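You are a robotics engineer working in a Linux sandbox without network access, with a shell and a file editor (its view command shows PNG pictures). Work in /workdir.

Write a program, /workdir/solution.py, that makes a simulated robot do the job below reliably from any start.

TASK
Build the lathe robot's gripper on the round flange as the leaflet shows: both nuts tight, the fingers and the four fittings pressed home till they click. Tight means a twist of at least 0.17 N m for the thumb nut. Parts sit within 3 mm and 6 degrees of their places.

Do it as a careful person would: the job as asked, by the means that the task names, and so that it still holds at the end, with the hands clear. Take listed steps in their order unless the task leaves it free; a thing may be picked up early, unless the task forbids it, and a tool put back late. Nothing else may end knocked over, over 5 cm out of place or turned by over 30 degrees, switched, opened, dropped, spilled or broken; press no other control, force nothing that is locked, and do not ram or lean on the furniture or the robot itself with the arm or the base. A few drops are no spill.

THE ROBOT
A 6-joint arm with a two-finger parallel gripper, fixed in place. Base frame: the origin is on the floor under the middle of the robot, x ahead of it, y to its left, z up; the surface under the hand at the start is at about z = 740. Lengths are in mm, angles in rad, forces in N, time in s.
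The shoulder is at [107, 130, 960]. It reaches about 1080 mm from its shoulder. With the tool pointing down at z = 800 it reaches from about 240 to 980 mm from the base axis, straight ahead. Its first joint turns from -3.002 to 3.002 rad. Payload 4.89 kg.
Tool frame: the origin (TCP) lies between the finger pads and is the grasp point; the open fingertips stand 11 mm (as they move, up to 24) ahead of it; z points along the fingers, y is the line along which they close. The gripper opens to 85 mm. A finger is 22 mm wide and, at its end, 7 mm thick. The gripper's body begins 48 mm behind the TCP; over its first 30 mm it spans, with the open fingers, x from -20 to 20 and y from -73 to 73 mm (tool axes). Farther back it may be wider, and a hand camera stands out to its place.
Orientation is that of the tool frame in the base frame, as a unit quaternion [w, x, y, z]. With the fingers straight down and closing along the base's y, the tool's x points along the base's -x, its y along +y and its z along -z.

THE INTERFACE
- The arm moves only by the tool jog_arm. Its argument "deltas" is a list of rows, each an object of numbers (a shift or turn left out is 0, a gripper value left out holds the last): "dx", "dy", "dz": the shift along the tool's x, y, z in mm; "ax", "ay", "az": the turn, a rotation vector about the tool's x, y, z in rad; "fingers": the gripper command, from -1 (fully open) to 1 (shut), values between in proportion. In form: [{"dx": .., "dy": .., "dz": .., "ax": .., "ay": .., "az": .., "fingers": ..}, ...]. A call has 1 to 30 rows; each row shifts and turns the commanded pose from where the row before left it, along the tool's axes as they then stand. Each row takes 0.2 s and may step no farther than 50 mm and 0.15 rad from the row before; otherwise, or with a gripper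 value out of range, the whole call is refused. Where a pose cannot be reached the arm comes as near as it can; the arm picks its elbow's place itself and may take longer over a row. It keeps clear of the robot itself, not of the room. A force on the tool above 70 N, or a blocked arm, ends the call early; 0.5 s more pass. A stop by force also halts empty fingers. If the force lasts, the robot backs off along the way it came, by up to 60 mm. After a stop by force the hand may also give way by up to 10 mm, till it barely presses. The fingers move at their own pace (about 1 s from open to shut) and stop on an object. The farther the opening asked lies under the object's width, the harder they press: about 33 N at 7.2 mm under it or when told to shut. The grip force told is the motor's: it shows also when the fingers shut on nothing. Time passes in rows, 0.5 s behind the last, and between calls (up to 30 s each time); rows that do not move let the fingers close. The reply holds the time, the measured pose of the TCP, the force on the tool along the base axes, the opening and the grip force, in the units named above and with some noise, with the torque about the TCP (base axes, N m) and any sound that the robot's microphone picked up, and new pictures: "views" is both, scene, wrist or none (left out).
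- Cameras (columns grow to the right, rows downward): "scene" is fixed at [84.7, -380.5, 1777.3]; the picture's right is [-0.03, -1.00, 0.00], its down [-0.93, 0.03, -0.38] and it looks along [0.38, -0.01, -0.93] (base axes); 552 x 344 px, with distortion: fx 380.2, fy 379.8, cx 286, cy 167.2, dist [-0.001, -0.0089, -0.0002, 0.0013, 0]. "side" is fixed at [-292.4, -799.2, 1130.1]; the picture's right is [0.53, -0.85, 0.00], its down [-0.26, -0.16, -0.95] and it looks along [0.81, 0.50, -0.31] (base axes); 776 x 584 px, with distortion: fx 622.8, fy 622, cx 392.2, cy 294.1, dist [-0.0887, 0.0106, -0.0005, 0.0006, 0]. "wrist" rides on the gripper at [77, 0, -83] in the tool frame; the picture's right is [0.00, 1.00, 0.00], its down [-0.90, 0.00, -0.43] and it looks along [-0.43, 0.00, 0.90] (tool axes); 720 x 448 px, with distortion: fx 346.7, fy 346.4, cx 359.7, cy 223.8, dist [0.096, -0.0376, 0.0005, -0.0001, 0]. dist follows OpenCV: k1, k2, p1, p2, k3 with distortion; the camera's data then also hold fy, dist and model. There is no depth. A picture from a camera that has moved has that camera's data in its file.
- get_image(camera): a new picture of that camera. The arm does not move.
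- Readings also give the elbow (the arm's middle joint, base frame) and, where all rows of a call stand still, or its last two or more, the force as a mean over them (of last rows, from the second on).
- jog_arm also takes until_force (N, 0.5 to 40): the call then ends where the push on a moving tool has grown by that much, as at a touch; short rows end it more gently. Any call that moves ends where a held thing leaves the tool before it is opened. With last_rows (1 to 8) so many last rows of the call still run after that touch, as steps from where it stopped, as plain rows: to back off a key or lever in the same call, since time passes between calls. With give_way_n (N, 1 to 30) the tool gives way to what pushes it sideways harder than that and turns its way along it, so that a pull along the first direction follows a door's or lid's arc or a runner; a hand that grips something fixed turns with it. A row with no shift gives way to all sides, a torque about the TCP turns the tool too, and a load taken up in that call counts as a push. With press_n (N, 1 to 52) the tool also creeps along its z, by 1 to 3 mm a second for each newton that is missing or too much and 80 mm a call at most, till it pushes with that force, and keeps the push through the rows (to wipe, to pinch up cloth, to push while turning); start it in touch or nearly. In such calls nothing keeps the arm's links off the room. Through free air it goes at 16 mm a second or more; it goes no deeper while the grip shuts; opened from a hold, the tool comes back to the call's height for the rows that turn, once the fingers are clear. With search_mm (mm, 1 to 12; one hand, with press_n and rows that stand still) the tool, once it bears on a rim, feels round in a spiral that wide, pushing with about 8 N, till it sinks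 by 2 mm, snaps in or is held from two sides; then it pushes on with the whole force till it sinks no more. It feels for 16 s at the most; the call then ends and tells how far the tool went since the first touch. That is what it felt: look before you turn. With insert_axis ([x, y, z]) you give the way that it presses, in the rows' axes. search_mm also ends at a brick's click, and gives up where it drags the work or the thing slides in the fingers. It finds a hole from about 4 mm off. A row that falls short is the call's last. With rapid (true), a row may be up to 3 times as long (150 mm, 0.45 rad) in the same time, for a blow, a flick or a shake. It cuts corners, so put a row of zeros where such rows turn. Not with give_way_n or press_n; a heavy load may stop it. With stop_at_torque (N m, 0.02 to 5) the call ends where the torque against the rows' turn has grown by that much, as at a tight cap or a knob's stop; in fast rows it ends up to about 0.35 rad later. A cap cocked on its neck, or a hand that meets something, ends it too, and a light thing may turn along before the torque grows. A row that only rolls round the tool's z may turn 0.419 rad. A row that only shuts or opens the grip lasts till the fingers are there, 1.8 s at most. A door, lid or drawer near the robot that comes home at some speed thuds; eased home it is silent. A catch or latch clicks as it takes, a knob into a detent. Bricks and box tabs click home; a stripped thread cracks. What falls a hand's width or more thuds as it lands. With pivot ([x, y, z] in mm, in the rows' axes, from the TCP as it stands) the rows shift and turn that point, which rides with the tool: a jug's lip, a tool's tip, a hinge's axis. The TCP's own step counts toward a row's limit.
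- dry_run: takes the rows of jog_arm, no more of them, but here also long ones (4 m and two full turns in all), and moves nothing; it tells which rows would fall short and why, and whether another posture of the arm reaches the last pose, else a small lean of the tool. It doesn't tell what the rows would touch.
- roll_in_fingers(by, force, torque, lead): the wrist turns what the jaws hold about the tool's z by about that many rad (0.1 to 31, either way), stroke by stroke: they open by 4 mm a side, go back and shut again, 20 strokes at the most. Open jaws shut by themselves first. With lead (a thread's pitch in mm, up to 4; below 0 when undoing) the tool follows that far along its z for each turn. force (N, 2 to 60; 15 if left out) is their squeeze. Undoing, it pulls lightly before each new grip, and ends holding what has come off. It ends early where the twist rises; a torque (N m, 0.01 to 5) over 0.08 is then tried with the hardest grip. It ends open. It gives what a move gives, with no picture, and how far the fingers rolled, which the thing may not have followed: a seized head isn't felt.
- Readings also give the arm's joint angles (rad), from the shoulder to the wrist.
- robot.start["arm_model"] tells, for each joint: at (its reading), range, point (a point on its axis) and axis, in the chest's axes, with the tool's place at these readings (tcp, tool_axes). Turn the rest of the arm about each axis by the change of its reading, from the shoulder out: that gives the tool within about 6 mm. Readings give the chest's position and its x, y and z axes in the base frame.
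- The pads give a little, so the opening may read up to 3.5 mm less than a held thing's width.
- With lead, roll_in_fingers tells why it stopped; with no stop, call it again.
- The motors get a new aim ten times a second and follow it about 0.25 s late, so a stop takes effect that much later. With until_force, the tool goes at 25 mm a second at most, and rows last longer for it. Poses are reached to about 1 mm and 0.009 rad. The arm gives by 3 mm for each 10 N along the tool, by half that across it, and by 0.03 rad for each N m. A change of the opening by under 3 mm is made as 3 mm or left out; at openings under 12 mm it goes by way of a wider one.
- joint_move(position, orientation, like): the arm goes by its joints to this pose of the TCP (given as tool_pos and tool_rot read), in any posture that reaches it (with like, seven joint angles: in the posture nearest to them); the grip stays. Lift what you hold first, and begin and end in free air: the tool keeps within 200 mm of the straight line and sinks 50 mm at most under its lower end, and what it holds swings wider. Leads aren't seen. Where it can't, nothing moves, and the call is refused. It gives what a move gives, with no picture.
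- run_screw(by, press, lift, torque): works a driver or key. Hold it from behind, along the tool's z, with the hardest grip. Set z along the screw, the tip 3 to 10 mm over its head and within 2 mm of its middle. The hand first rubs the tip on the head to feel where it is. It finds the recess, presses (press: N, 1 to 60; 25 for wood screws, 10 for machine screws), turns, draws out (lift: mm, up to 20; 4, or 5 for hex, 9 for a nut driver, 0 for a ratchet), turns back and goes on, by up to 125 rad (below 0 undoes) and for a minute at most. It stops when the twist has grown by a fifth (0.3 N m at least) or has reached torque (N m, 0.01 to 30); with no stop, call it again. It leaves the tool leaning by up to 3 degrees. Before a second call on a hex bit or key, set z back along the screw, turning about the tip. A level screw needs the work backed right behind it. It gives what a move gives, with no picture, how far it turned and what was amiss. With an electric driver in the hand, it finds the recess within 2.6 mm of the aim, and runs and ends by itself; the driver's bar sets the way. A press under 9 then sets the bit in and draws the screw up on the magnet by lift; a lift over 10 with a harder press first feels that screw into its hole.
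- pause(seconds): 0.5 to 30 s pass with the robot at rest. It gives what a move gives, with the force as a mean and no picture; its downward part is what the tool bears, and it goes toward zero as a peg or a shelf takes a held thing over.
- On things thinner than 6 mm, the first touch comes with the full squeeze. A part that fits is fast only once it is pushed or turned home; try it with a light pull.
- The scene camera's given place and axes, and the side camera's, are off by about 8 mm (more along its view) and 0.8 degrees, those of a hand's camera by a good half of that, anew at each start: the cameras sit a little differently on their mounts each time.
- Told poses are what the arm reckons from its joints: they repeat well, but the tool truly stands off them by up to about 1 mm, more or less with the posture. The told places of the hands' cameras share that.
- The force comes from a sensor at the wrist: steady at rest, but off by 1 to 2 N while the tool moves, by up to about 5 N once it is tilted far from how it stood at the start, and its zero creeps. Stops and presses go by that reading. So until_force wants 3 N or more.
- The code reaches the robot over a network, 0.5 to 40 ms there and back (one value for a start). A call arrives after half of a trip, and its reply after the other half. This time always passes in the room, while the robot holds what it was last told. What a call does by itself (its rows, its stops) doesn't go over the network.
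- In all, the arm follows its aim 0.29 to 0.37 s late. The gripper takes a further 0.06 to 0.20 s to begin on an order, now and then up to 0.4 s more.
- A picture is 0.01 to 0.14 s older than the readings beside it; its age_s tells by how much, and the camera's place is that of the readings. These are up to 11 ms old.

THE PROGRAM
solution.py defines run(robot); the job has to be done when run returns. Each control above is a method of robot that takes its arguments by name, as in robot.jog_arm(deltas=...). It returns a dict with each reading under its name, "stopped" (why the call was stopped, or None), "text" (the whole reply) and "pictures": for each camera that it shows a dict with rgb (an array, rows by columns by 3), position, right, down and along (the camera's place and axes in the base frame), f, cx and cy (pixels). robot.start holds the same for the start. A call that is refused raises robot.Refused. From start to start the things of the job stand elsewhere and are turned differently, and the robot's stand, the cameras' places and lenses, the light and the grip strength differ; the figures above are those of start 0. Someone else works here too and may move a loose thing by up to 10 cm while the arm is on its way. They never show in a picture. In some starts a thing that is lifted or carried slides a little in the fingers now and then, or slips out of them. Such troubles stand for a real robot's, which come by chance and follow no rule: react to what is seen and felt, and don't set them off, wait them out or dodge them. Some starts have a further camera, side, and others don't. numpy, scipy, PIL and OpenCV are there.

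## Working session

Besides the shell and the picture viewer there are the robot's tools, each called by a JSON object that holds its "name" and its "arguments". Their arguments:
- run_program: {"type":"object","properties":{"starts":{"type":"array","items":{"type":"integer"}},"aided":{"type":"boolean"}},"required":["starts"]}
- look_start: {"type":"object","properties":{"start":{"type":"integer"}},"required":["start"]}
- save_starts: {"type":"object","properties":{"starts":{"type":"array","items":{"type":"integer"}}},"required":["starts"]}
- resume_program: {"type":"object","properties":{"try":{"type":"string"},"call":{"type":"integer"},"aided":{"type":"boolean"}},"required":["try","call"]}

Start 0 reads:
t: 0.0
tool_pos: [559.1, -37.1, 1052.3]
tool_rot: [-0.001, 0.001, 1.0, 0.0]
wrist_force: [0.0, 0.0, 0.0]
torque: [0.0, 0.0, 0.0]
grip_width: 85.2
grip_force: 0.1
joint angles: [-0.344, 0.003, 0.0, 1.801, 1.803, 1.571, -0.344]
elbow: [63.0, 5.9, 1385.0]
chest position: [0.0, -0.1, 960.0]
chest axes: [[1.0, 0.0, 0.0], [0.0, 1.0, 0.0], [0.0, 0.0, 1.0]]
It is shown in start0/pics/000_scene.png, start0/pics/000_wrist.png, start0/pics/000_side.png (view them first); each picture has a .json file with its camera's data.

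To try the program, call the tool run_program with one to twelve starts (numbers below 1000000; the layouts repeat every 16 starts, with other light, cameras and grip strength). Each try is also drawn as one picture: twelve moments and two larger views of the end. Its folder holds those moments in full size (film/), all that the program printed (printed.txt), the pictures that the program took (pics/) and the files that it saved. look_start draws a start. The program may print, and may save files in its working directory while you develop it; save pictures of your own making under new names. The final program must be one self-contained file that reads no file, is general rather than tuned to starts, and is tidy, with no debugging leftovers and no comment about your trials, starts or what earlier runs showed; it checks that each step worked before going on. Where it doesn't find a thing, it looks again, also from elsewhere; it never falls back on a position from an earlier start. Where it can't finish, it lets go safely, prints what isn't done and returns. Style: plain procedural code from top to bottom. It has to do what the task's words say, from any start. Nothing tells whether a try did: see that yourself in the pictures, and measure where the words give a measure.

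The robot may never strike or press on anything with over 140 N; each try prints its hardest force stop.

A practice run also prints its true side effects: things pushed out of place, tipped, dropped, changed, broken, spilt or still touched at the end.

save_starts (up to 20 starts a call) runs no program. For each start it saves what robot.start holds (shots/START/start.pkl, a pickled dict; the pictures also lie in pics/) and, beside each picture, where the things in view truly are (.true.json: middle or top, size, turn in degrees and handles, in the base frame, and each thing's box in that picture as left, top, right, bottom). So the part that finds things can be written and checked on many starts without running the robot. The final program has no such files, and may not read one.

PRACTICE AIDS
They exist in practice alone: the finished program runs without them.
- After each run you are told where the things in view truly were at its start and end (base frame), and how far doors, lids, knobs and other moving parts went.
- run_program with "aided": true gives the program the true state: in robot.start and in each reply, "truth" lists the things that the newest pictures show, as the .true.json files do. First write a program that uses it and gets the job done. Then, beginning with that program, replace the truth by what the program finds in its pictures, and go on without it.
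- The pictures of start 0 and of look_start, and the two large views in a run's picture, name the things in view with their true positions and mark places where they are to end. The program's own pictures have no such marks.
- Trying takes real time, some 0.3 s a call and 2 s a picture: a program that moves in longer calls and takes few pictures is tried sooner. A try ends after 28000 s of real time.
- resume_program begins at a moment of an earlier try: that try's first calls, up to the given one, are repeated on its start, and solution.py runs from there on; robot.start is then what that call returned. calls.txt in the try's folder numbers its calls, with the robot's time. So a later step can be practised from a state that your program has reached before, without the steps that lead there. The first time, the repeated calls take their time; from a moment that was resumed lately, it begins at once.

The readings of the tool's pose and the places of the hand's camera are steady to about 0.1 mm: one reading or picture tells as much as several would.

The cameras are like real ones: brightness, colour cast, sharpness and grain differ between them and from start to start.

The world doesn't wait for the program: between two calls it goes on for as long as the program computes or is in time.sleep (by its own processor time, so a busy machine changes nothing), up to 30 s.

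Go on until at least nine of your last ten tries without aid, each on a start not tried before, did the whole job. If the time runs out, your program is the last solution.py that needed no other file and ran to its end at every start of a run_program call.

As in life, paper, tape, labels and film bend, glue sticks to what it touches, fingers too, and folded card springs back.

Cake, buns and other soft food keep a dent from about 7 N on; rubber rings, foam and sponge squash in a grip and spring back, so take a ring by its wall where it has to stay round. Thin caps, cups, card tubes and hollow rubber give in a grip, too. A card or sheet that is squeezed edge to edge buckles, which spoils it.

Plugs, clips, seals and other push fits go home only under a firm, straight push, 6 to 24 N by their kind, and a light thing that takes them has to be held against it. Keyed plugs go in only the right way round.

```bash
cd /workdir; ls -laR . | head -50; cat start0/pics/*.json
```

```text
.:
total 16
drwxr-xr-x  4 agent agent 4096 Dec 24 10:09 .
drwxr-xr-x 22 root  root  4096 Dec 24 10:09 ..
drwxr-xr-x  2 agent agent 4096 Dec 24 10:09 pics
drwxr-xr-x  3 agent agent 4096 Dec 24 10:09 start0

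./pics:
total 8
drwxr-xr-x 2 agent agent 4096 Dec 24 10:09 .
drwxr-xr-x 4 agent agent 4096 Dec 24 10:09 ..

./start0:
total 12
drwxr-xr-x 3 agent agent 4096 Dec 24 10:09 .
drwxr-xr-x 4 agent agent 4096 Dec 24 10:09 ..
drwxr-xr-x 2 agent agent 4096 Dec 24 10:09 pics

./start0/pics:
total 1360
drwxr-xr-x 2 agent agent   4096 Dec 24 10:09 .
drwxr-xr-x 3 agent agent   4096 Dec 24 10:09 ..
-rw-r--r-- 1 agent agent    275 Jan  1  1970 000_scene.json
-rw-r--r-- 1 agent agent 279980 Jan  1  1970 000_scene.png
-rw-r--r-- 1 agent agent    277 Jan  1  1970 000_side.json
-rw-r--r-- 1 agent agent 680750 Jan  1  1970 000_side.png
-rw-r--r-- 1 agent agent    270 Jan  1  1970 000_wrist.json
-rw-r--r-- 1 agent agent 405112 Jan  1  1970 000_wrist.png
{"position": [84.7, -380.5, 1777.3], "right": [-0.0319, -0.9995, 0.0], "down": [-0.9258, 0.0296, -0.3769], "along": [0.3767, -0.012, -0.9263], "f": 380.2, "cx": 286.0, "cy": 167.2, "fy": 379.8, "dist": [-0.001, -0.0089, -0.0002, 0.0013, 0], "model": "radial", "age_s": 0.024}{"position": [-292.4, -799.2, 1130.1], "right": [0.5295, -0.8483, 0.0], "down": [-0.2635, -0.1644, -0.9505], "along": [0.8064, 0.5033, -0.3106], "f": 622.8, "cx": 392.2, "cy": 294.1, "fy": 622.0, "dist": [-0.0887, 0.0106, -0.0005, 0.0006, 0], "model": "radial", "age_s": 0.047}{"position": [482.3, -36.4, 1135.0], "right": [0.0003, 1.0, -0.0], "down": [0.9035, -0.0002, 0.4284], "along": [0.4284, -0.0001, -0.9035], "f": 346.7, "cx": 359.7, "cy": 223.8, "fy": 346.4, "dist": [0.096, -0.0376, 0.0005, -0.0001, 0], "model": "radial", "age_s": 0.037}
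```

View /workdir/start0/pics/000_scene.png

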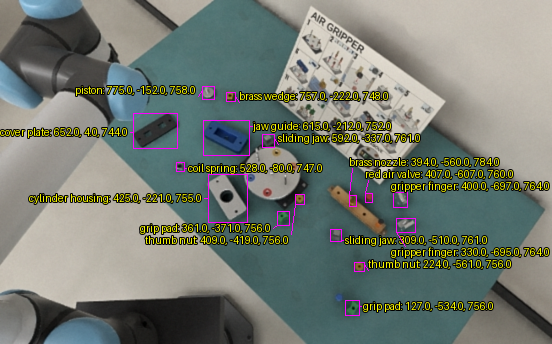

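View /workdir/start0/pics/000_wrist.png

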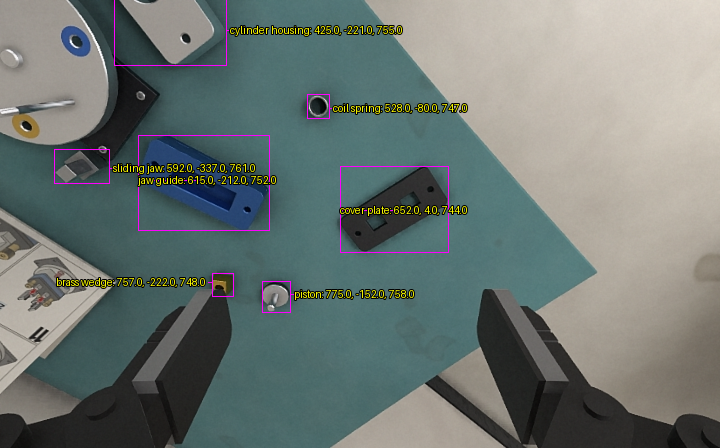

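View /workdir/start0/pics/000_side.png

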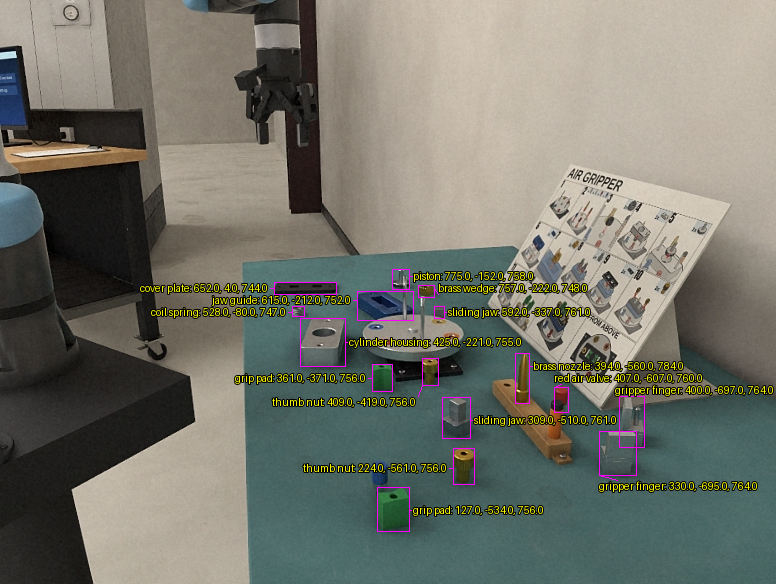

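{"name": "save_starts", "arguments": {"starts": [0,1,2,3,4,5,6,7,8,9,10,11,12,13,14,15]}}

```text
shots/0: start.pkl, pics/000_scene.true.json, pics/000_wrist.true.json, pics/000_side.true.json
shots/1: start.pkl, pics/000_scene.true.json, pics/000_wrist.true.json, pics/000_side.true.json
shots/2: start.pkl, pics/000_scene.true.json, pics/000_wrist.true.json, pics/000_side.true.json
shots/3: start.pkl, pics/000_scene.true.json, pics/000_wrist.true.json, pics/000_side.true.json
shots/4: start.pkl, pics/000_scene.true.json, pics/000_wrist.true.json, pics/000_side.true.json
shots/5: start.pkl, pics/000_scene.true.json, pics/000_wrist.true.json, pics/000_side.true.json
shots/6: start.pkl, pics/000_scene.true.json, pics/000_wrist.true.json, pics/000_side.true.json
shots/7: start.pkl, pics/000_scene.true.json, pics/000_wrist.true.json, pics/000_side.true.json
shots/8: start.pkl, pics/000_scene.true.json, pics/000_wrist.true.json, pics/000_side.true.json
shots/9: start.pkl, pics/000_scene.true.json, pics/000_wrist.true.json, pics/000_side.true.json
shots/10: start.pkl, pics/000_scene.true.json, pics/000_wrist.true.json, pics/000_side.true.json
shots/11: start.pkl, pics/000_scene.true.json, pics/000_wrist.true.json, pics/000_side.true.json
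shots/12: start.pkl, pics/000_scene.true.json, pics/000_wrist.true.json, pics/000_side.true.json
shots/13: start.pkl, pics/000_scene.true.json, pics/000_wrist.true.json, pics/000_side.true.json
shots/14: start.pkl, pics/000_scene.true.json, pics/000_wrist.true.json, pics/000_side.true.json
shots/15: start.pkl, pics/000_scene.true.json, pics/000_wrist.true.json, pics/000_side.true.json
```

{"name": "look_start", "arguments": {"start": 1}}

```text
t: 0.0
tool_pos: [544.0, -134.3, 1105.8]
tool_rot: [0.001, 0.0, 1.0, -0.001]
wrist_force: [0.0, 0.0, 0.0]
torque: [0.0, 0.0, 0.0]
grip_width: 85.3
grip_force: 0.1
joint angles: [-0.541, -0.016, 0.0, 1.681, 1.669, 1.571, -0.541]
elbow: [58.1, 9.1, 1385.0]
chest position: [0.1, 0.1, 960.0]
chest axes: [[1.0, 0.0004, 0.0], [-0.0004, 1.0, 0.0], [0.0, 0.0, 1.0]]
pictures: runs/002_start1/pics/000_scene.png, runs/002_start1/pics/000_wrist.png, runs/002_start1/pics/000_side.png
```

```bash
cd /workdir; ls shots/0 shots/0/pics; cat shots/0/pics/000_scene.true.json; echo; python3 -c "
import pickle
d=pickle.load(open('shots/0/start.pkl','rb'))
for k,v in d.items():
    if k=='pictures':
        for c,p in v.items(): print(c,{a:(b if a!='rgb' else b.shape) for a,b in p.items()})
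    else: print(k,v)
"; nproc; free -g; python3 -c "import cv2,scipy,numpy;print(cv2.__version__,scipy.__version__,numpy.__version__)"; pip list 2>/dev/null
```

```text
shots/0:
pics
start.pkl

shots/0/pics:
000_scene.json
000_scene.png
000_scene.true.json
000_side.json
000_side.png
000_side.true.json
000_wrist.json
000_wrist.png
000_wrist.true.json
{"time_s": 0.0, "things": [{"name": "coil spring", "centre": [528.0, -80.0, 747.0], "size": [22.0, 22.0, 14.0], "yaw": -7.0, "tilt": 0, "foot_top_z": [740.0, 754.0], "box": [176, 162, 184, 171]}, {"name": "cylinder housing", "centre": [425.0, -221.0, 755.0], "size": [126.0, 56.0, 30.0], "yaw": -149.0, "tilt": 0, "foot_top_z": [740.0, 770.0], "box": [208, 174, 247, 222]}, {"name": "piston", "centre": [775.0, -152.0, 758.0], "size": [36.0, 36.0, 36.0], "yaw": -176.0, "tilt": 0, "foot_top_z": [740.0, 776.0], "box": [202, 86, 214, 99]}, {"name": "jaw guide", "centre": [615.0, -212.0, 752.0], "size": [126.0, 56.0, 24.0], "yaw": 60.0, "tilt": 0, "foot_top_z": [740.0, 764.0], "box": [203, 120, 249, 155]}, {"name": "brass wedge", "centre": [757.0, -222.0, 748.0], "size": [24.0, 24.0, 16.0], "yaw": 81.0, "tilt": 0, "foot_top_z": [740.0, 756.0], "box": [226, 92, 235, 101]}, {"name": "cover plate", "centre": [652.0, 4.0, 744.0], "size": [126.0, 56.0, 8.0], "yaw": -56.0, "tilt": 0, "foot_top_z": [740.0, 748.0], "box": [133, 113, 177, 148]}, {"name": "sliding jaw", "centre": [592.0, -337.0, 761.0], "size": [24.0, 24.0, 42.0], "yaw": 31.0, "tilt": 0, "foot_top_z": [740.0, 782.0], "box": [262, 134, 274, 147]}, {"name": "grip pad", "centre": [361.0, -371.0, 756.0], "size": [18.0, 26.0, 32.0], "yaw": 38.0, "tilt": 0, "foot_top_z": [740.0, 772.0], "box": [277, 211, 289, 225]}, {"name": "sliding jaw", "centre": [309.0, -510.0, 761.0], "size":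 [24.0, 24.0, 42.0], "yaw": -20.0, "tilt": 0, "foot_top_z": [740.0, 782.0], "box": [330, 229, 341, 241]}, {"name": "grip pad", "centre": [127.0, -534.0, 756.0], "size": [18.0, 26.0, 32.0], "yaw": -129.0, "tilt": 0, "foot_top_z": [740.0, 772.0], "box": [345, 300, 359, 315]}, {"name": "gripper finger", "centre": [400.0, -697.0, 764.0], "size": [24.0, 28.0, 48.0], "yaw": 105.0, "tilt": 0, "foot_top_z": [740.0, 788.0], "box": [393, 192, 407, 207]}, {"name": "thumb nut", "centre": [409.0, -419.0, 756.0], "size": [22.0, 22.0, 33.0], "yaw": 38.0, "tilt": 0, "foot_top_z": [740.0, 773.0], "box": [295, 194, 304, 204]}, {"name": "gripper finger", "centre": [330.0, -695.0, 764.0], "size": [24.0, 28.0, 48.0], "yaw": -152.0, "tilt": 0, "foot_top_z": [740.0, 788.0], "box": [396, 218, 415, 232]}, {"name": "thumb nut", "centre": [224.0, -561.0, 756.0], "size": [22.0, 22.0, 33.0], "yaw": -13.0, "tilt": 0, "foot_top_z": [740.0, 773.0], "box": [354, 262, 364, 271]}, {"name": "red air valve", "centre": [407.0, -607.0, 760.0], "size": [16.0, 16.0, 40.0], "yaw": -120.0, "tilt": 0, "foot_top_z": [740.0, 780.0], "box": [365, 193, 372, 202]}, {"name": "brass nozzle", "centre": [394.0, -560.0, 784.0], "size": [16.0, 16.0, 77.0], "yaw": -135.0, "tilt": 0, "foot_top_z": [745.0, 822.0], "box": [349, 195, 356, 206]}]}
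stopped None
text t: 0.0
tool_pos: [559.1, -37.1, 1052.3]
tool_rot: [-0.001, 0.001, 1.0, 0.0]
wrist_force: [0.0, 0.0, 0.0]
torque: [0.0, 0.0, 0.0]
grip_width: 85.2
grip_force: 0.1
joint angles: [-0.344, 0.003, 0.0, 1.801, 1.803, 1.571, -0.344]
elbow: [63.0, 5.9, 1385.0]
chest position: [0.0, -0.1, 960.0]
chest axes: [[1.0, 0.0, 0.0], [0.0, 1.0, 0.0], [0.0, 0.0, 1.0]]
t 0.0
tool_pos [559.1, -37.1, 1052.3]
tool_rot [-0.001, 0.001, 1.0, 0.0]
wrist_force [0.0, 0.0, 0.0]
torque [0.0, 0.0, 0.0]
grip_width 85.2
grip_force 0.1
joint angles [-0.344, 0.003, 0.0, 1.801, 1.803, 1.571, -0.344]
elbow [63.0, 5.9, 1385.0]
chest position [0.0, -0.1, 960.0]
chest axes [[1.0, 0.0, 0.0], [0.0, 1.0, 0.0], [0.0, 0.0, 1.0]]
scene {'position': array([  84.7, -380.5, 1777.3]), 'right': array([-0.0319, -0.9995,  0.    ]), 'down': array([-0.9258,  0.0296, -0.3769]), 'along': array([ 0.3767, -0.012 , -0.9263]), 'f': 380.2, 'cx': 286.0, 'cy': 167.2, 'fy': 379.8, 'dist': array([-0.001 , -0.0089, -0.0002,  0.0013,  0.    ]), 'model': 'radial', 'age_s': 0.024, 'rgb': (344, 552, 3)}
wrist {'position': array([ 482.3,  -36.4, 1135. ]), 'right': array([ 3.e-04,  1.e+00, -0.e+00]), 'down': array([ 9.035e-01, -2.000e-04,  4.284e-01]), 'along': array([ 4.284e-01, -1.000e-04, -9.035e-01]), 'f': 346.7, 'cx': 359.7, 'cy': 223.8, 'fy': 346.4, 'dist': array([ 0.096 , -0.0376,  0.0005, -0.0001,  0.    ]), 'model': 'radial', 'age_s': 0.037, 'rgb': (448, 720, 3)}
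side {'position': array([-292.4, -799.2, 1130.1]), 'right': array([ 0.5295, -0.8483,  0.    ]), 'down': array([-0.2635, -0.1644, -0.9505]), 'along': array([ 0.8064,  0.5033, -0.3106]), 'f': 622.8, 'cx': 392.2, 'cy': 294.1, 'fy': 622.0, 'dist': array([-0.0887,  0.0106, -0.0005,  0.0006,  0.    ]), 'model': 'radial', 'age_s': 0.047, 'rgb': (584, 776, 3)}
arm_model {'at': [-0.34453, 0.00279, 0.0, 1.8017, 1.8031, 1.57115, -0.34348], 'range': [[-2.96706, 2.96706], [-1.65806, 1.95477], [0.0, 0.0], [0.03491, 2.86234], [-1.15192, 4.76475], [-2.96706, 2.96706], [-3.05433, 3.05433]], 'point': [[60.0, 0.0, 0.0], [106.6, 129.9, 0.0], [106.6, 129.9, 0.0], [63.5, 6.2, 425.0], [422.4, -122.6, 334.3], [465.3, -3.0, 334.2], [559.3, -36.8, 234.1]], 'axis': [[0.0, 0.0, 1.0], [0.3377, 0.9413, 0.0], [0.0, 0.0, 0.0], [0.3377, 0.9413, 0.0], [-0.3377, -0.9413, 0.0], [-0.9413, 0.3377, 0.0013], [-0.0013, 0.0001, -1.0]], 'slides': [False, False, False, False, False, False, False], 'tcp': [559.1, -36.8, 92.1], 'tool_axes': [[-1.0, 0.001, 0.0013], [0.001, 1.0, 0.0001], [-0.0013, 0.0001, -1.0]]}
2
               total        used        free      shared  buff/cache   available
Mem:               3           0           3           0           0           3
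Swap:              0           0           0
4.12.0 1.16.1 2.3.5
```

View /workdir/runs/002_start1/pics/000_side.png

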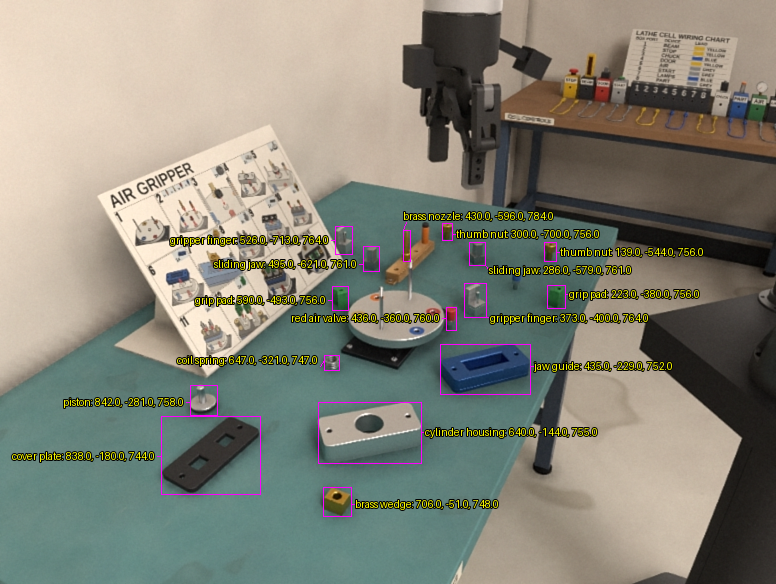

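View /workdir/runs/002_start1/pics/000_scene.png

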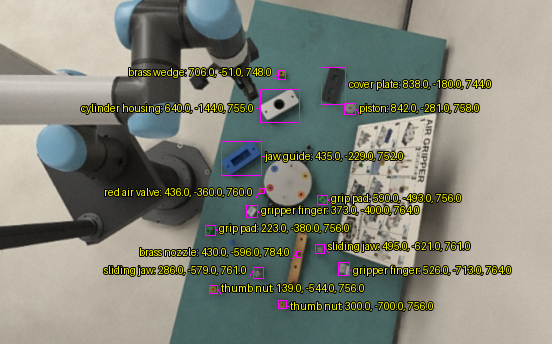

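```bash
cd /workdir; mkdir -p dev; cat > dev/sheet.py <<'E'
import pickle,cv2,numpy as np,json
for cam,cols in (('scene',4),('side',4),('wrist',4)):
    ims=[]
    for s in range(16):
        d=pickle.load(open(f'shots/{s}/start.pkl','rb'))
        im=d['pictures'][cam]['rgb'][:,:,::-1].copy()
        cv2.putText(im,str(s),(5,25),0,0.9,(0,0,255),2)
        ims.append(cv2.resize(im,(552,344)))
    cv2.imwrite(f'dev/all_{cam}.png',np.vstack([np.hstack(ims[i:i+cols]) for i in range(0,16,cols)]))
for s in range(16):
    d=pickle.load(open(f'shots/{s}/start.pkl','rb'))
    print(s,d['tool_pos'],d['tool_rot'],{c:(p['rgb'].shape,p['f'],list(p['position'])) for c,p in d['pictures'].items()})
    th={}
    for c in ('scene','side','wrist'):
        for t in json.load(open(f'shots/{s}/pics/000_{c}.true.json'))['things']:
            th[(t['name'],tuple(t['centre']))]=t
    if s<3:
        for k in sorted(th): print('   ',{a:b for a,b in th[k].items() if a!='box'})
    else: print('   ',sorted(set(k[0] for k in th)))
E
python3 dev/sheet.py | sed 's/np.float64//g'
```

```text
0 [559.1, -37.1, 1052.3] [-0.001, 0.001, 1.0, 0.0] {'scene': ((344, 552, 3), 380.2, [(84.7), (-380.5), (1777.3)]), 'wrist': ((448, 720, 3), 346.7, [(482.3), (-36.4), (1135.0)]), 'side': ((584, 776, 3), 622.8, [(-292.4), (-799.2), (1130.1)])}
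    {'name': 'brass nozzle', 'centre': [394.0, -560.0, 784.0], 'size': [16.0, 16.0, 77.0], 'yaw': -135.0, 'tilt': 0, 'foot_top_z': [745.0, 822.0]}
    {'name': 'brass wedge', 'centre': [757.0, -222.0, 748.0], 'size': [24.0, 24.0, 16.0], 'yaw': 81.0, 'tilt': 0, 'foot_top_z': [740.0, 756.0]}
    {'name': 'coil spring', 'centre': [528.0, -80.0, 747.0], 'size': [22.0, 22.0, 14.0], 'yaw': -7.0, 'tilt': 0, 'foot_top_z': [740.0, 754.0]}
    {'name': 'cover plate', 'centre': [652.0, 4.0, 744.0], 'size': [126.0, 56.0, 8.0], 'yaw': -56.0, 'tilt': 0, 'foot_top_z': [740.0, 748.0]}
    {'name': 'cylinder housing', 'centre': [425.0, -221.0, 755.0], 'size': [126.0, 56.0, 30.0], 'yaw': -149.0, 'tilt': 0, 'foot_top_z': [740.0, 770.0]}
    {'name': 'grip pad', 'centre': [127.0, -534.0, 756.0], 'size': [18.0, 26.0, 32.0], 'yaw': -129.0, 'tilt': 0, 'foot_top_z': [740.0, 772.0]}
    {'name': 'grip pad', 'centre': [361.0, -371.0, 756.0], 'size': [18.0, 26.0, 32.0], 'yaw': 38.0, 'tilt': 0, 'foot_top_z': [740.0, 772.0]}
    {'name': 'gripper finger', 'centre': [330.0, -695.0, 764.0], 'size': [24.0, 28.0, 48.0], 'yaw': -152.0, 'tilt': 0, 'foot_top_z': [740.0, 788.0]}
    {'name': 'gripper finger', 'centre': [400.0, -697.0, 764.0], 'size': [24.0, 28.0, 48.0], 'yaw': 105.0, 'tilt': 0, 'foot_top_z': [740.0, 788.0]}
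    {'name': 'jaw guide', 'centre': [615.0, -212.0, 752.0], 'size': [126.0, 56.0, 24.0], 'yaw': 60.0, 'tilt': 0, 'foot_top_z': [740.0, 764.0]}
    {'name': 'piston', 'centre': [775.0, -152.0, 758.0], 'size': [36.0, 36.0, 36.0], 'yaw': -176.0, 'tilt': 0, 'foot_top_z': [740.0, 776.0]}
    {'name': 'red air valve', 'centre': [407.0, -607.0, 760.0], 'size': [16.0, 16.0, 40.0], 'yaw': -120.0, 'tilt': 0, 'foot_top_z': [740.0, 780.0]}
    {'name': 'sliding jaw', 'centre': [309.0, -510.0, 761.0], 'size': [24.0, 24.0, 42.0], 'yaw': -20.0, 'tilt': 0, 'foot_top_z': [740.0, 782.0]}
    {'name': 'sliding jaw', 'centre': [592.0, -337.0, 761.0], 'size': [24.0, 24.0, 42.0], 'yaw': 31.0, 'tilt': 0, 'foot_top_z': [740.0, 782.0]}
    {'name': 'thumb nut', 'centre': [224.0, -561.0, 756.0], 'size': [22.0, 22.0, 33.0], 'yaw': -13.0, 'tilt': 0, 'foot_top_z': [740.0, 773.0]}
    {'name': 'thumb nut', 'centre': [409.0, -419.0, 756.0], 'size': [22.0, 22.0, 33.0], 'yaw': 38.0, 'tilt': 0, 'foot_top_z': [740.0, 773.0]}
1 [544.0, -134.3, 1105.8] [0.001, 0.0, 1.0, -0.001] {'scene': ((344, 552, 3), 330.9, [(477.9), (-432.0), (1865.5)]), 'wrist': ((448, 720, 3), 346.7, [(467.3), (-134.3), (1188.5)]), 'side': ((584, 776, 3), 636.0, [(808.4), (457.0), (1315.0)])}
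    {'name': 'brass nozzle', 'centre': [430.0, -596.0, 784.0], 'size': [16.0, 16.0, 77.0], 'yaw': -135.0, 'tilt': 0, 'foot_top_z': [745.0, 822.0]}
    {'name': 'brass wedge', 'centre': [706.0, -51.0, 748.0], 'size': [24.0, 24.0, 16.0], 'yaw': 46.0, 'tilt': 0, 'foot_top_z': [740.0, 756.0]}
    {'name': 'coil spring', 'centre': [647.0, -321.0, 747.0], 'size': [22.0, 22.0, 14.0], 'yaw': -129.0, 'tilt': 0, 'foot_top_z': [740.0, 754.0]}
    {'name': 'cover plate', 'centre': [838.0, -180.0, 744.0], 'size': [126.0, 56.0, 8.0], 'yaw': 41.0, 'tilt': 0, 'foot_top_z': [740.0, 748.0]}
    {'name': 'cylinder housing', 'centre': [640.0, -144.0, 755.0], 'size': [126.0, 56.0, 30.0], 'yaw': 178.0, 'tilt': 0, 'foot_top_z': [740.0, 770.0]}
    {'name': 'grip pad', 'centre': [223.0, -380.0, 756.0], 'size': [18.0, 26.0, 32.0], 'yaw': 126.0, 'tilt': 0, 'foot_top_z': [740.0, 772.0]}
    {'name': 'grip pad', 'centre': [590.0, -493.0, 756.0], 'size': [18.0, 26.0, 32.0], 'yaw': -171.0, 'tilt': 0, 'foot_top_z': [740.0, 772.0]}
    {'name': 'gripper finger', 'centre': [373.0, -400.0, 764.0], 'size': [24.0, 28.0, 48.0], 'yaw': -66.0, 'tilt': 0, 'foot_top_z': [740.0, 788.0]}
    {'name': 'gripper finger', 'centre': [526.0, -713.0, 764.0], 'size': [24.0, 28.0, 48.0], 'yaw': -43.0, 'tilt': 0, 'foot_top_z': [740.0, 788.0]}
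    {'name': 'jaw guide', 'centre': [435.0, -229.0, 752.0], 'size': [126.0, 56.0, 24.0], 'yaw': 3.0, 'tilt': 0, 'foot_top_z': [740.0, 764.0]}
    {'name': 'piston', 'centre': [842.0, -281.0, 758.0], 'size': [36.0, 36.0, 36.0], 'yaw': 1.0, 'tilt': 0, 'foot_top_z': [740.0, 776.0]}
    {'name': 'red air valve', 'centre': [436.0, -360.0, 760.0], 'size': [16.0, 16.0, 40.0], 'yaw': -56.0, 'tilt': 0, 'foot_top_z': [740.0, 780.0]}
    {'name': 'sliding jaw', 'centre': [286.0, -579.0, 761.0], 'size': [24.0, 24.0, 42.0], 'yaw': 94.0, 'tilt': 0, 'foot_top_z': [740.0, 782.0]}
    {'name': 'sliding jaw', 'centre': [495.0, -621.0, 761.0], 'size': [24.0, 24.0, 42.0], 'yaw': 138.0, 'tilt': 0, 'foot_top_z': [740.0, 782.0]}
    {'name': 'thumb nut', 'centre': [139.0, -544.0, 756.0], 'size': [22.0, 22.0, 33.0], 'yaw': -39.0, 'tilt': 0, 'foot_top_z': [740.0, 773.0]}
    {'name': 'thumb nut', 'centre': [300.0, -700.0, 756.0], 'size': [22.0, 22.0, 33.0], 'yaw': -137.0, 'tilt': 0, 'foot_top_z': [740.0, 773.0]}
2 [191.0, -549.9, 1109.6] [0.0, 0.0, 1.0, 0.0] {'scene': ((344, 552, 3), 388.4, [(344.7), (-276.9), (1859.3)]), 'wrist': ((448, 720, 3), 346.7, [(114.3), (-549.0), (1192.4)]), 'side': ((584, 776, 3), 611.6, [(751.8), (427.1), (1309.5)])}
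    {'name': 'brass nozzle', 'centre': [465.0, -631.0, 784.0], 'size': [16.0, 16.0, 77.0], 'yaw': -135.0, 'tilt': 0, 'foot_top_z': [745.0, 822.0]}
    {'name': 'brass wedge', 'centre': [779.0, -342.0, 748.0], 'size': [24.0, 24.0, 16.0], 'yaw': 22.0, 'tilt': 0, 'foot_top_z': [740.0, 756.0]}
    {'name': 'coil spring', 'centre': [960.0, -294.0, 747.0], 'size': [22.0, 22.0, 14.0], 'yaw': -51.0, 'tilt': 0, 'foot_top_z': [740.0, 754.0]}
    {'name': 'cover plate', 'centre': [681.0, -294.0, 744.0], 'size': [126.0, 56.0, 8.0], 'yaw': -129.0, 'tilt': 0, 'foot_top_z': [740.0, 748.0]}
    {'name': 'cylinder housing', 'centre': [596.0, -162.0, 755.0], 'size': [126.0, 56.0, 30.0], 'yaw': 61.0, 'tilt': 0, 'foot_top_z': [740.0, 770.0]}
    {'name': 'grip pad', 'centre': [243.0, -572.0, 756.0], 'size': [18.0, 26.0, 32.0], 'yaw': 78.0, 'tilt': 0, 'foot_top_z': [740.0, 772.0]}
    {'name': 'grip pad', 'centre': [610.0, -752.0, 756.0], 'size': [18.0, 26.0, 32.0], 'yaw': 5.0, 'tilt': 0, 'foot_top_z': [740.0, 772.0]}
    {'name': 'gripper finger', 'centre': [414.0, -433.0, 764.0], 'size': [24.0, 28.0, 48.0], 'yaw': 131.0, 'tilt': 0, 'foot_top_z': [740.0, 788.0]}
    {'name': 'gripper finger', 'centre': [648.0, -505.0, 764.0], 'size': [24.0, 28.0, 48.0], 'yaw': -7.0, 'tilt': 0, 'foot_top_z': [740.0, 788.0]}
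    {'name': 'jaw guide', 'centre': [446.0, -312.0, 752.0], 'size': [126.0, 56.0, 24.0], 'yaw': -153.0, 'tilt': 0, 'foot_top_z': [740.0, 764.0]}
    {'name': 'piston', 'centre': [821.0, -172.0, 758.0], 'size': [36.0, 36.0, 36.0], 'yaw': 171.0, 'tilt': 0, 'foot_top_z': [740.0, 776.0]}
    {'name': 'red air valve', 'centre': [542.0, -262.0, 760.0], 'size': [16.0, 16.0, 40.0], 'yaw': 92.0, 'tilt': 0, 'foot_top_z': [740.0, 780.0]}
    {'name': 'sliding jaw', 'centre': [334.0, -620.0, 761.0], 'size': [24.0, 24.0, 42.0], 'yaw': 138.0, 'tilt': 0, 'foot_top_z': [740.0, 782.0]}
    {'name': 'sliding jaw', 'centre': [476.0, -533.0, 761.0], 'size': [24.0, 24.0, 42.0], 'yaw': -176.0, 'tilt': 0, 'foot_top_z': [740.0, 782.0]}
    {'name': 'thumb nut', 'centre': [263.0, -699.0, 756.0], 'size': [22.0, 22.0, 33.0], 'yaw': 30.0, 'tilt': 0, 'foot_top_z': [740.0, 773.0]}
    {'name': 'thumb nut', 'centre': [543.0, -529.0, 756.0], 'size': [22.0, 22.0, 33.0], 'yaw': 168.0, 'tilt': 0, 'foot_top_z': [740.0, 773.0]}
3 [572.9, 12.5, 1027.9] [-0.002, -0.001, 1.0, 0.0] {'scene': ((344, 552, 3), 414.7, [(500.0), (-395.2), (1924.0)]), 'wrist': ((448, 720, 3), 346.7, [(496.5), (11.8), (1110.6)]), 'side': ((584, 776, 3), 672.9, [(-330.3), (-745.8), (1109.9)])}
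    ['brass nozzle', 'brass wedge', 'coil spring', 'cover plate', 'cylinder housing', 'grip pad', 'gripper finger', 'jaw guide', 'piston', 'red air valve', 'sliding jaw', 'thumb nut']
4 [102.9, -426.5, 1038.2] [0.0, 0.0, 1.0, 0.0] {'scene': ((344, 552, 3), 342.0, [(563.7), (-1.2), (1871.5)]), 'wrist': ((448, 720, 3), 346.7, [(25.6), (-426.6), (1121.1)]), 'side': ((584, 776, 3), 722.3, [(1004.2), (851.7), (1423.7)])}
    ['brass nozzle', 'brass wedge', 'coil spring', 'cover plate', 'cylinder housing', 'grip pad', 'gripper finger', 'jaw guide', 'piston', 'red air valve', 'sliding jaw', 'thumb nut']
5 [429.9, -117.1, 1042.0] [0.0, -0.001, 1.0, -0.001] {'scene': ((344, 552, 3), 315.5, [(560.6), (-256.3), (1855.7)]), 'wrist': ((448, 720, 3), 346.7, [(352.6), (-116.6), (1124.6)]), 'side': ((584, 776, 3), 663.2, [(-347.8), (-751.3), (1083.8)])}
    ['brass nozzle', 'brass wedge', 'coil spring', 'cover plate', 'cylinder housing', 'grip pad', 'gripper finger', 'jaw guide', 'piston', 'red air valve', 'sliding jaw', 'thumb nut']
6 [444.6, -188.3, 1102.4] [0.0, -0.001, 1.0, 0.0] {'scene': ((344, 552, 3), 348.4, [(620.4), (-47.7), (1806.7)]), 'wrist': ((448, 720, 3), 346.7, [(367.1), (-188.8), (1185.4)]), 'side': ((584, 776, 3), 608.5, [(-214.7), (-352.2), (1278.4)])}
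    ['brass nozzle', 'brass wedge', 'coil spring', 'cover plate', 'cylinder housing', 'grip pad', 'gripper finger', 'jaw guide', 'piston', 'red air valve', 'sliding jaw', 'thumb nut']
7 [578.1, 35.0, 1082.3] [0.0, -0.001, 1.0, 0.001] {'scene': ((344, 552, 3), 425.1, [(231.9), (-160.3), (1837.6)]), 'wrist': ((448, 720, 3), 346.7, [(500.7), (35.3), (1165.2)]), 'side': ((584, 776, 3), 722.3, [(699.6), (986.6), (1281.0)])}
    ['brass nozzle', 'brass wedge', 'coil spring', 'cover plate', 'cylinder housing', 'grip pad', 'gripper finger', 'jaw guide', 'piston', 'red air valve', 'sliding jaw', 'thumb nut']
8 [516.1, 139.5, 1121.1] [0.0, 0.0, 1.0, 0.0] {'scene': ((344, 552, 3), 477.1, [(234.8), (-130.4), (1816.9)]), 'wrist': ((448, 720, 3), 346.7, [(438.9), (140.1), (1204.1)]), 'side': ((584, 776, 3), 722.3, [(1065.4), (825.4), (1274.2)])}
    ['brass nozzle', 'brass wedge', 'coil spring', 'cover plate', 'cylinder housing', 'grip pad', 'gripper finger', 'jaw guide', 'piston', 'red air valve', 'sliding jaw', 'thumb nut']
9 [470.1, -74.3, 1063.8] [0.0, -0.002, 1.0, -0.001] {'scene': ((344, 552, 3), 323.7, [(106.1), (-360.0), (1887.3)]), 'wrist': ((448, 720, 3), 346.7, [(392.8), (-74.9), (1146.5)]), 'side': ((584, 776, 3), 620.0, [(812.9), (460.0), (1255.5)])}
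    ['brass nozzle', 'brass wedge', 'coil spring', 'cover plate', 'cylinder housing', 'grip pad', 'gripper finger', 'jaw guide', 'piston', 'red air valve', 'sliding jaw', 'thumb nut']
10 [202.9, -581.2, 1066.3] [0.0, 0.0, 1.0, 0.0] {'scene': ((344, 552, 3), 367.1, [(168.4), (-385.2), (1786.1)]), 'wrist': ((448, 720, 3), 346.7, [(125.8), (-581.2), (1149.4)]), 'side': ((584, 776, 3), 722.3, [(952.2), (904.7), (1197.4)])}
    ['brass nozzle', 'brass wedge', 'coil spring', 'cover plate', 'cylinder housing', 'grip pad', 'gripper finger', 'jaw guide', 'piston', 'red air valve', 'sliding jaw', 'thumb nut']
11 [225.7, -455.5, 1072.8] [-0.002, 0.0, 1.0, -0.001] {'scene': ((344, 552, 3), 422.2, [(346.0), (90.6), (1889.6)]), 'wrist': ((448, 720, 3), 346.7, [(148.8), (-455.8), (1155.8)]), 'side': ((584, 776, 3), 675.6, [(1064.1), (591.9), (1137.9)])}
    ['brass nozzle', 'brass wedge', 'coil spring', 'cover plate', 'cylinder housing', 'grip pad', 'gripper finger', 'jaw guide', 'piston', 'red air valve', 'sliding jaw', 'thumb nut']
12 [68.9, -432.3, 1063.2] [0.0, 0.0, 1.0, 0.0] {'scene': ((344, 552, 3), 433.6, [(439.5), (-51.7), (1819.5)]), 'wrist': ((448, 720, 3), 346.7, [(-7.5), (-431.7), (1145.8)]), 'side': ((584, 776, 3), 641.8, [(-166.0), (-893.9), (1266.8)])}
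    ['brass nozzle', 'brass wedge', 'coil spring', 'cover plate', 'cylinder housing', 'grip pad', 'gripper finger', 'jaw guide', 'piston', 'red air valve', 'sliding jaw', 'thumb nut']
13 [557.4, -58.2, 1057.9] [0.0, -0.001, 1.0, 0.0] {'scene': ((344, 552, 3), 477.1, [(31.0), (-291.2), (2105.3)]), 'wrist': ((448, 720, 3), 346.7, [(480.8), (-58.0), (1141.0)]), 'side': ((584, 776, 3), 672.1, [(-351.0), (-337.6), (1258.9)])}
    ['brass nozzle', 'brass wedge', 'coil spring', 'cover plate', 'cylinder housing', 'grip pad', 'gripper finger', 'jaw guide', 'piston', 'red air valve', 'sliding jaw', 'thumb nut']
14 [535.2, -0.1, 1075.7] [0.0, -0.001, 1.0, 0.0] {'scene': ((344, 552, 3), 330.1, [(429.7), (-4.2), (1864.7)]), 'wrist': ((448, 720, 3), 346.7, [(458.6), (-0.2), (1158.4)]), 'side': ((584, 776, 3), 648.5, [(-446.0), (-437.3), (1172.7)])}
    ['brass nozzle', 'brass wedge', 'coil spring', 'cover plate', 'cylinder housing', 'grip pad', 'gripper finger', 'jaw guide', 'piston', 'red air valve', 'sliding jaw', 'thumb nut']
15 [552.3, -96.2, 1123.7] [0.0, -0.001, 1.0, 0.0] {'scene': ((344, 552, 3), 399.9, [(273.1), (-315.8), (1803.1)]), 'wrist': ((448, 720, 3), 346.7, [(475.9), (-96.7), (1206.3)]), 'side': ((584, 776, 3), 664.8, [(492.6), (482.4), (1150.4)])}
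    ['brass nozzle', 'brass wedge', 'coil spring', 'cover plate', 'cylinder housing', 'grip pad', 'gripper finger', 'jaw guide', 'piston', 'red air valve', 'sliding jaw', 'thumb nut']
```

View /workdir/dev/all_scene.png

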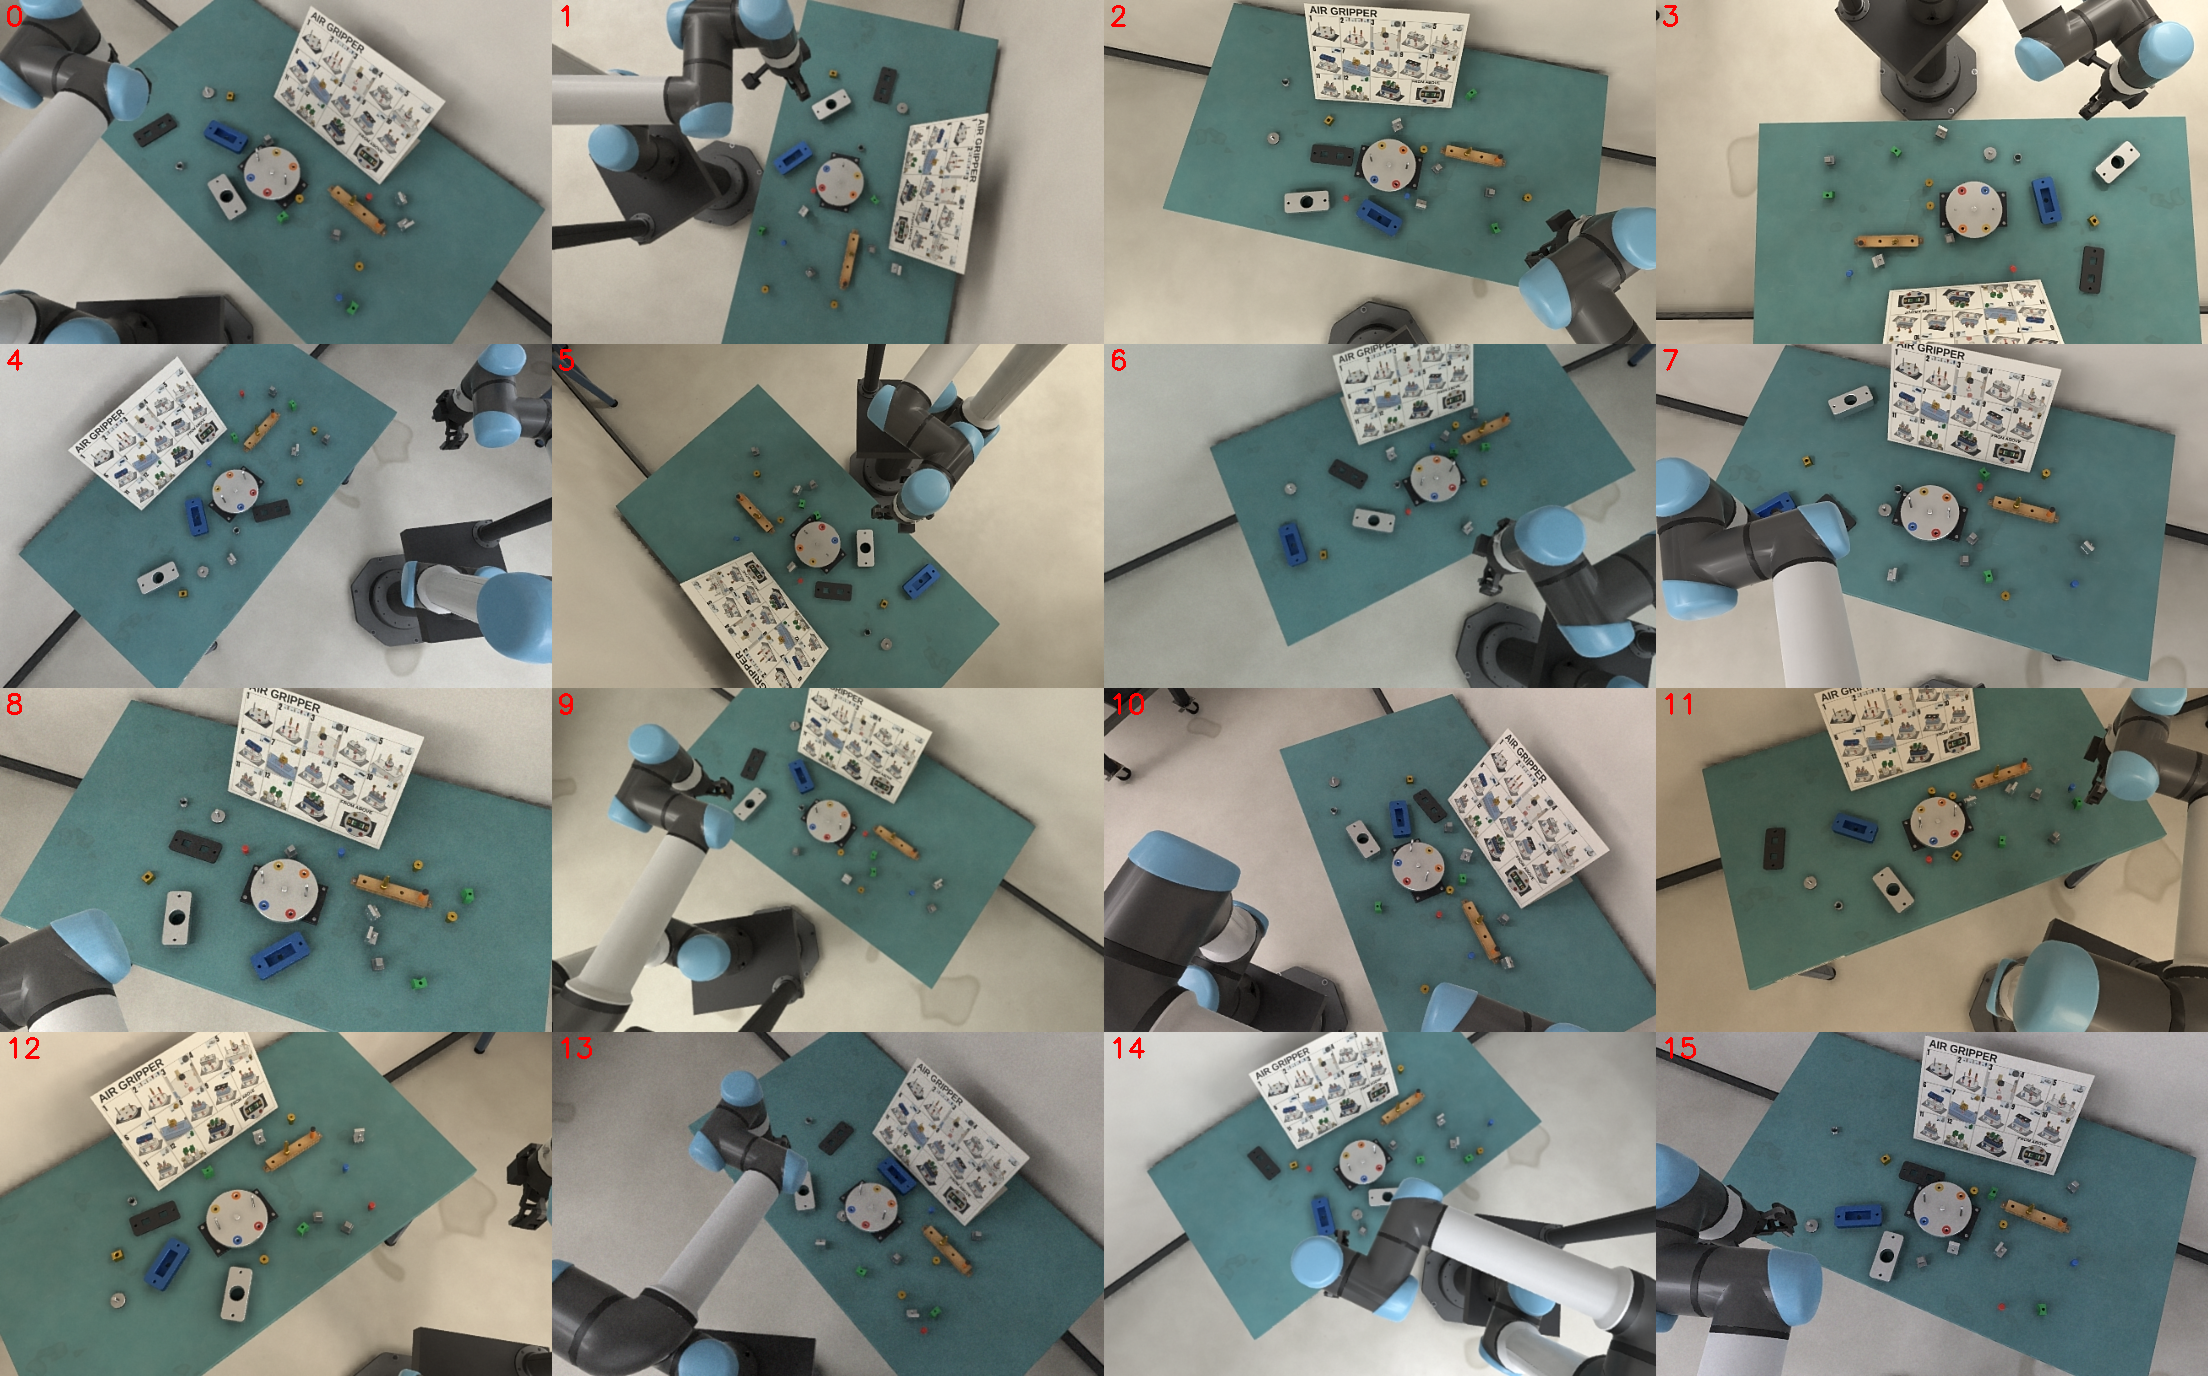

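```bash
cd /workdir; cat > dev/util.py <<'E'
import numpy as np, cv2, pickle, json
def ray(p,u,v):
    K=np.array([[p['f'],0,p['cx']],[0,p.get('fy',p['f']),p['cy']],[0,0,1]])
    x,y=cv2.undistortPoints(np.array([[[u,v]]],float),K,np.array(p['dist'],float))[0,0]
    d=x*np.array(p['right'])+y*np.array(p['down'])+np.array(p['along'])
    return np.array(p['position'],float),d/np.linalg.norm(d)
def tri(rs):
    A=np.zeros((3,3));b=np.zeros(3)
    for o,d in rs:
        M=np.eye(3)-np.outer(d,d);A+=M;b+=M@o
    return np.linalg.solve(A,b)
def onz(p,u,v,z):
    o,d=ray(p,u,v);return o+d*(z-o[2])/d[2]
E
cd dev; python3 -c "
from util import *
d=pickle.load(open('../shots/0/start.pkl','rb'))['pictures']
for a,b in zip([(310,6),(444,95),(380,184),(274,97)],[(570,165),(730,203),(608,408),(488,303)]):
    print(tri([ray(d['scene'],*a),ray(d['side'],*b)]))
print(tri([ray(d['scene'],272,172),ray(d['side'],412,333)]))
"
```

```text
[ 858.31318522 -467.7312612  1004.31768903]
[ 567.94696405 -763.1731133  1007.0756731 ]
[ 442.30546521 -662.05212695  750.20248636]
[ 743.66460916 -364.38925604  749.74101069]
[ 478.49955721 -353.61317934  776.36657117]
```

```bash
cd /workdir; cat > dev/base.py <<'E'
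import numpy as np, cv2, pickle
from scipy.spatial.transform import Rotation as Rot
S={}
def pose(r):
    q=r['tool_rot']; return np.array(r['tool_pos'],float),Rot.from_quat([q[1],q[2],q[3],q[0]]).as_matrix()
def down(yaw):
    c,s=np.cos(yaw),np.sin(yaw)
    return np.array([[-c,-s,0],[-s,c,0],[0,0,-1.]])
def rows_to(p0,R0,p1,R1,step=45,turn=0.14):
    rv=Rot.from_matrix(R0.T@R1).as_rotvec()
    n=max(1,int(np.ceil(np.linalg.norm(p1-p0)/step)),int(np.ceil(np.linalg.norm(rv)/turn)))
    rows=[];R=R0
    for i in range(n):
        d=R.T@(p1-p0)/n;a=rv/n
        rows.append(dict(dx=d[0],dy=d[1],dz=d[2],ax=a[0],ay=a[1],az=a[2]))
        R=R@Rot.from_rotvec(a).as_matrix()
    return [{k:float(v) for k,v in r.items()} for r in rows]
def go(robot,p,R,**kw):
    p0,R0=pose(S['r'])
    rows=rows_to(p0,R0,np.array(p,float),R)
    while rows:
        S['r']=robot.jog_arm(deltas=rows[:30],**kw);rows=rows[30:]
    p0,R0=pose(S['r'])
    print('go',np.round(p,1),'err',np.round(p0-p,2),np.round(Rot.from_matrix(R0@R.T).as_rotvec(),4),S['r']['stopped'],S['r']['t'])
    return S['r']
def shot(robot,name):
    r=robot.get_image(camera='wrist')
    p=r['pictures']['wrist']
    pickle.dump({'pic':p,'r':{k:v for k,v in S['r'].items() if k!='pictures'}},open(name+'.pkl','wb'))
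    return r
E
cat dev/base.py > solution.py; cat >> solution.py <<'E'
def run(robot):
    S['r']=robot.start
    tl=np.array([858.3,-467.7,1004.3]);tr=np.array([568,-763.2,1007.]);br=np.array([442.3,-662,750.]);bl=np.array([743.7,-364.4,750.])
    ex=(tr-tl+br-bl);ex/=np.linalg.norm(ex);ey=(bl-tl+br-tr);ey/=np.linalg.norm(ey)
    n=np.cross(ex,ey)
    print(ex,ey,n)
    Rc=np.array([[0,1,0],[-0.9035,0,-0.4284],[-0.4284,0,0.9035]]).T
    R=np.array([-ex,-ey,n]).T@Rc.T
    c=(tl+tr+bl+br)/4
    def at(u,v,d):
        return c+ex*u+ey*v-n*d-R@np.array([77,0,-83.])
    p,R0=pose(robot.start)
    go(robot,[480,-350,1050],down(-np.pi/4))
    go(robot,at(0,0,270),R); r=shot(robot,'all'); print(r['text'])
    r=robot.jog_arm(deltas=[{'fingers':-1}]);print(r['text'])
    for v,us in ((-70,(-150,-75,0,75,150)),(10,(150,75,0,-75,-150)),(85,(-150,-50,50,150))):
        for u in us:
            go(robot,at(u,v,150),R); shot(robot,f'l_{v}_{u}')
    go(robot,at(0,0,270),R)
E
```

```text
(no output)
```

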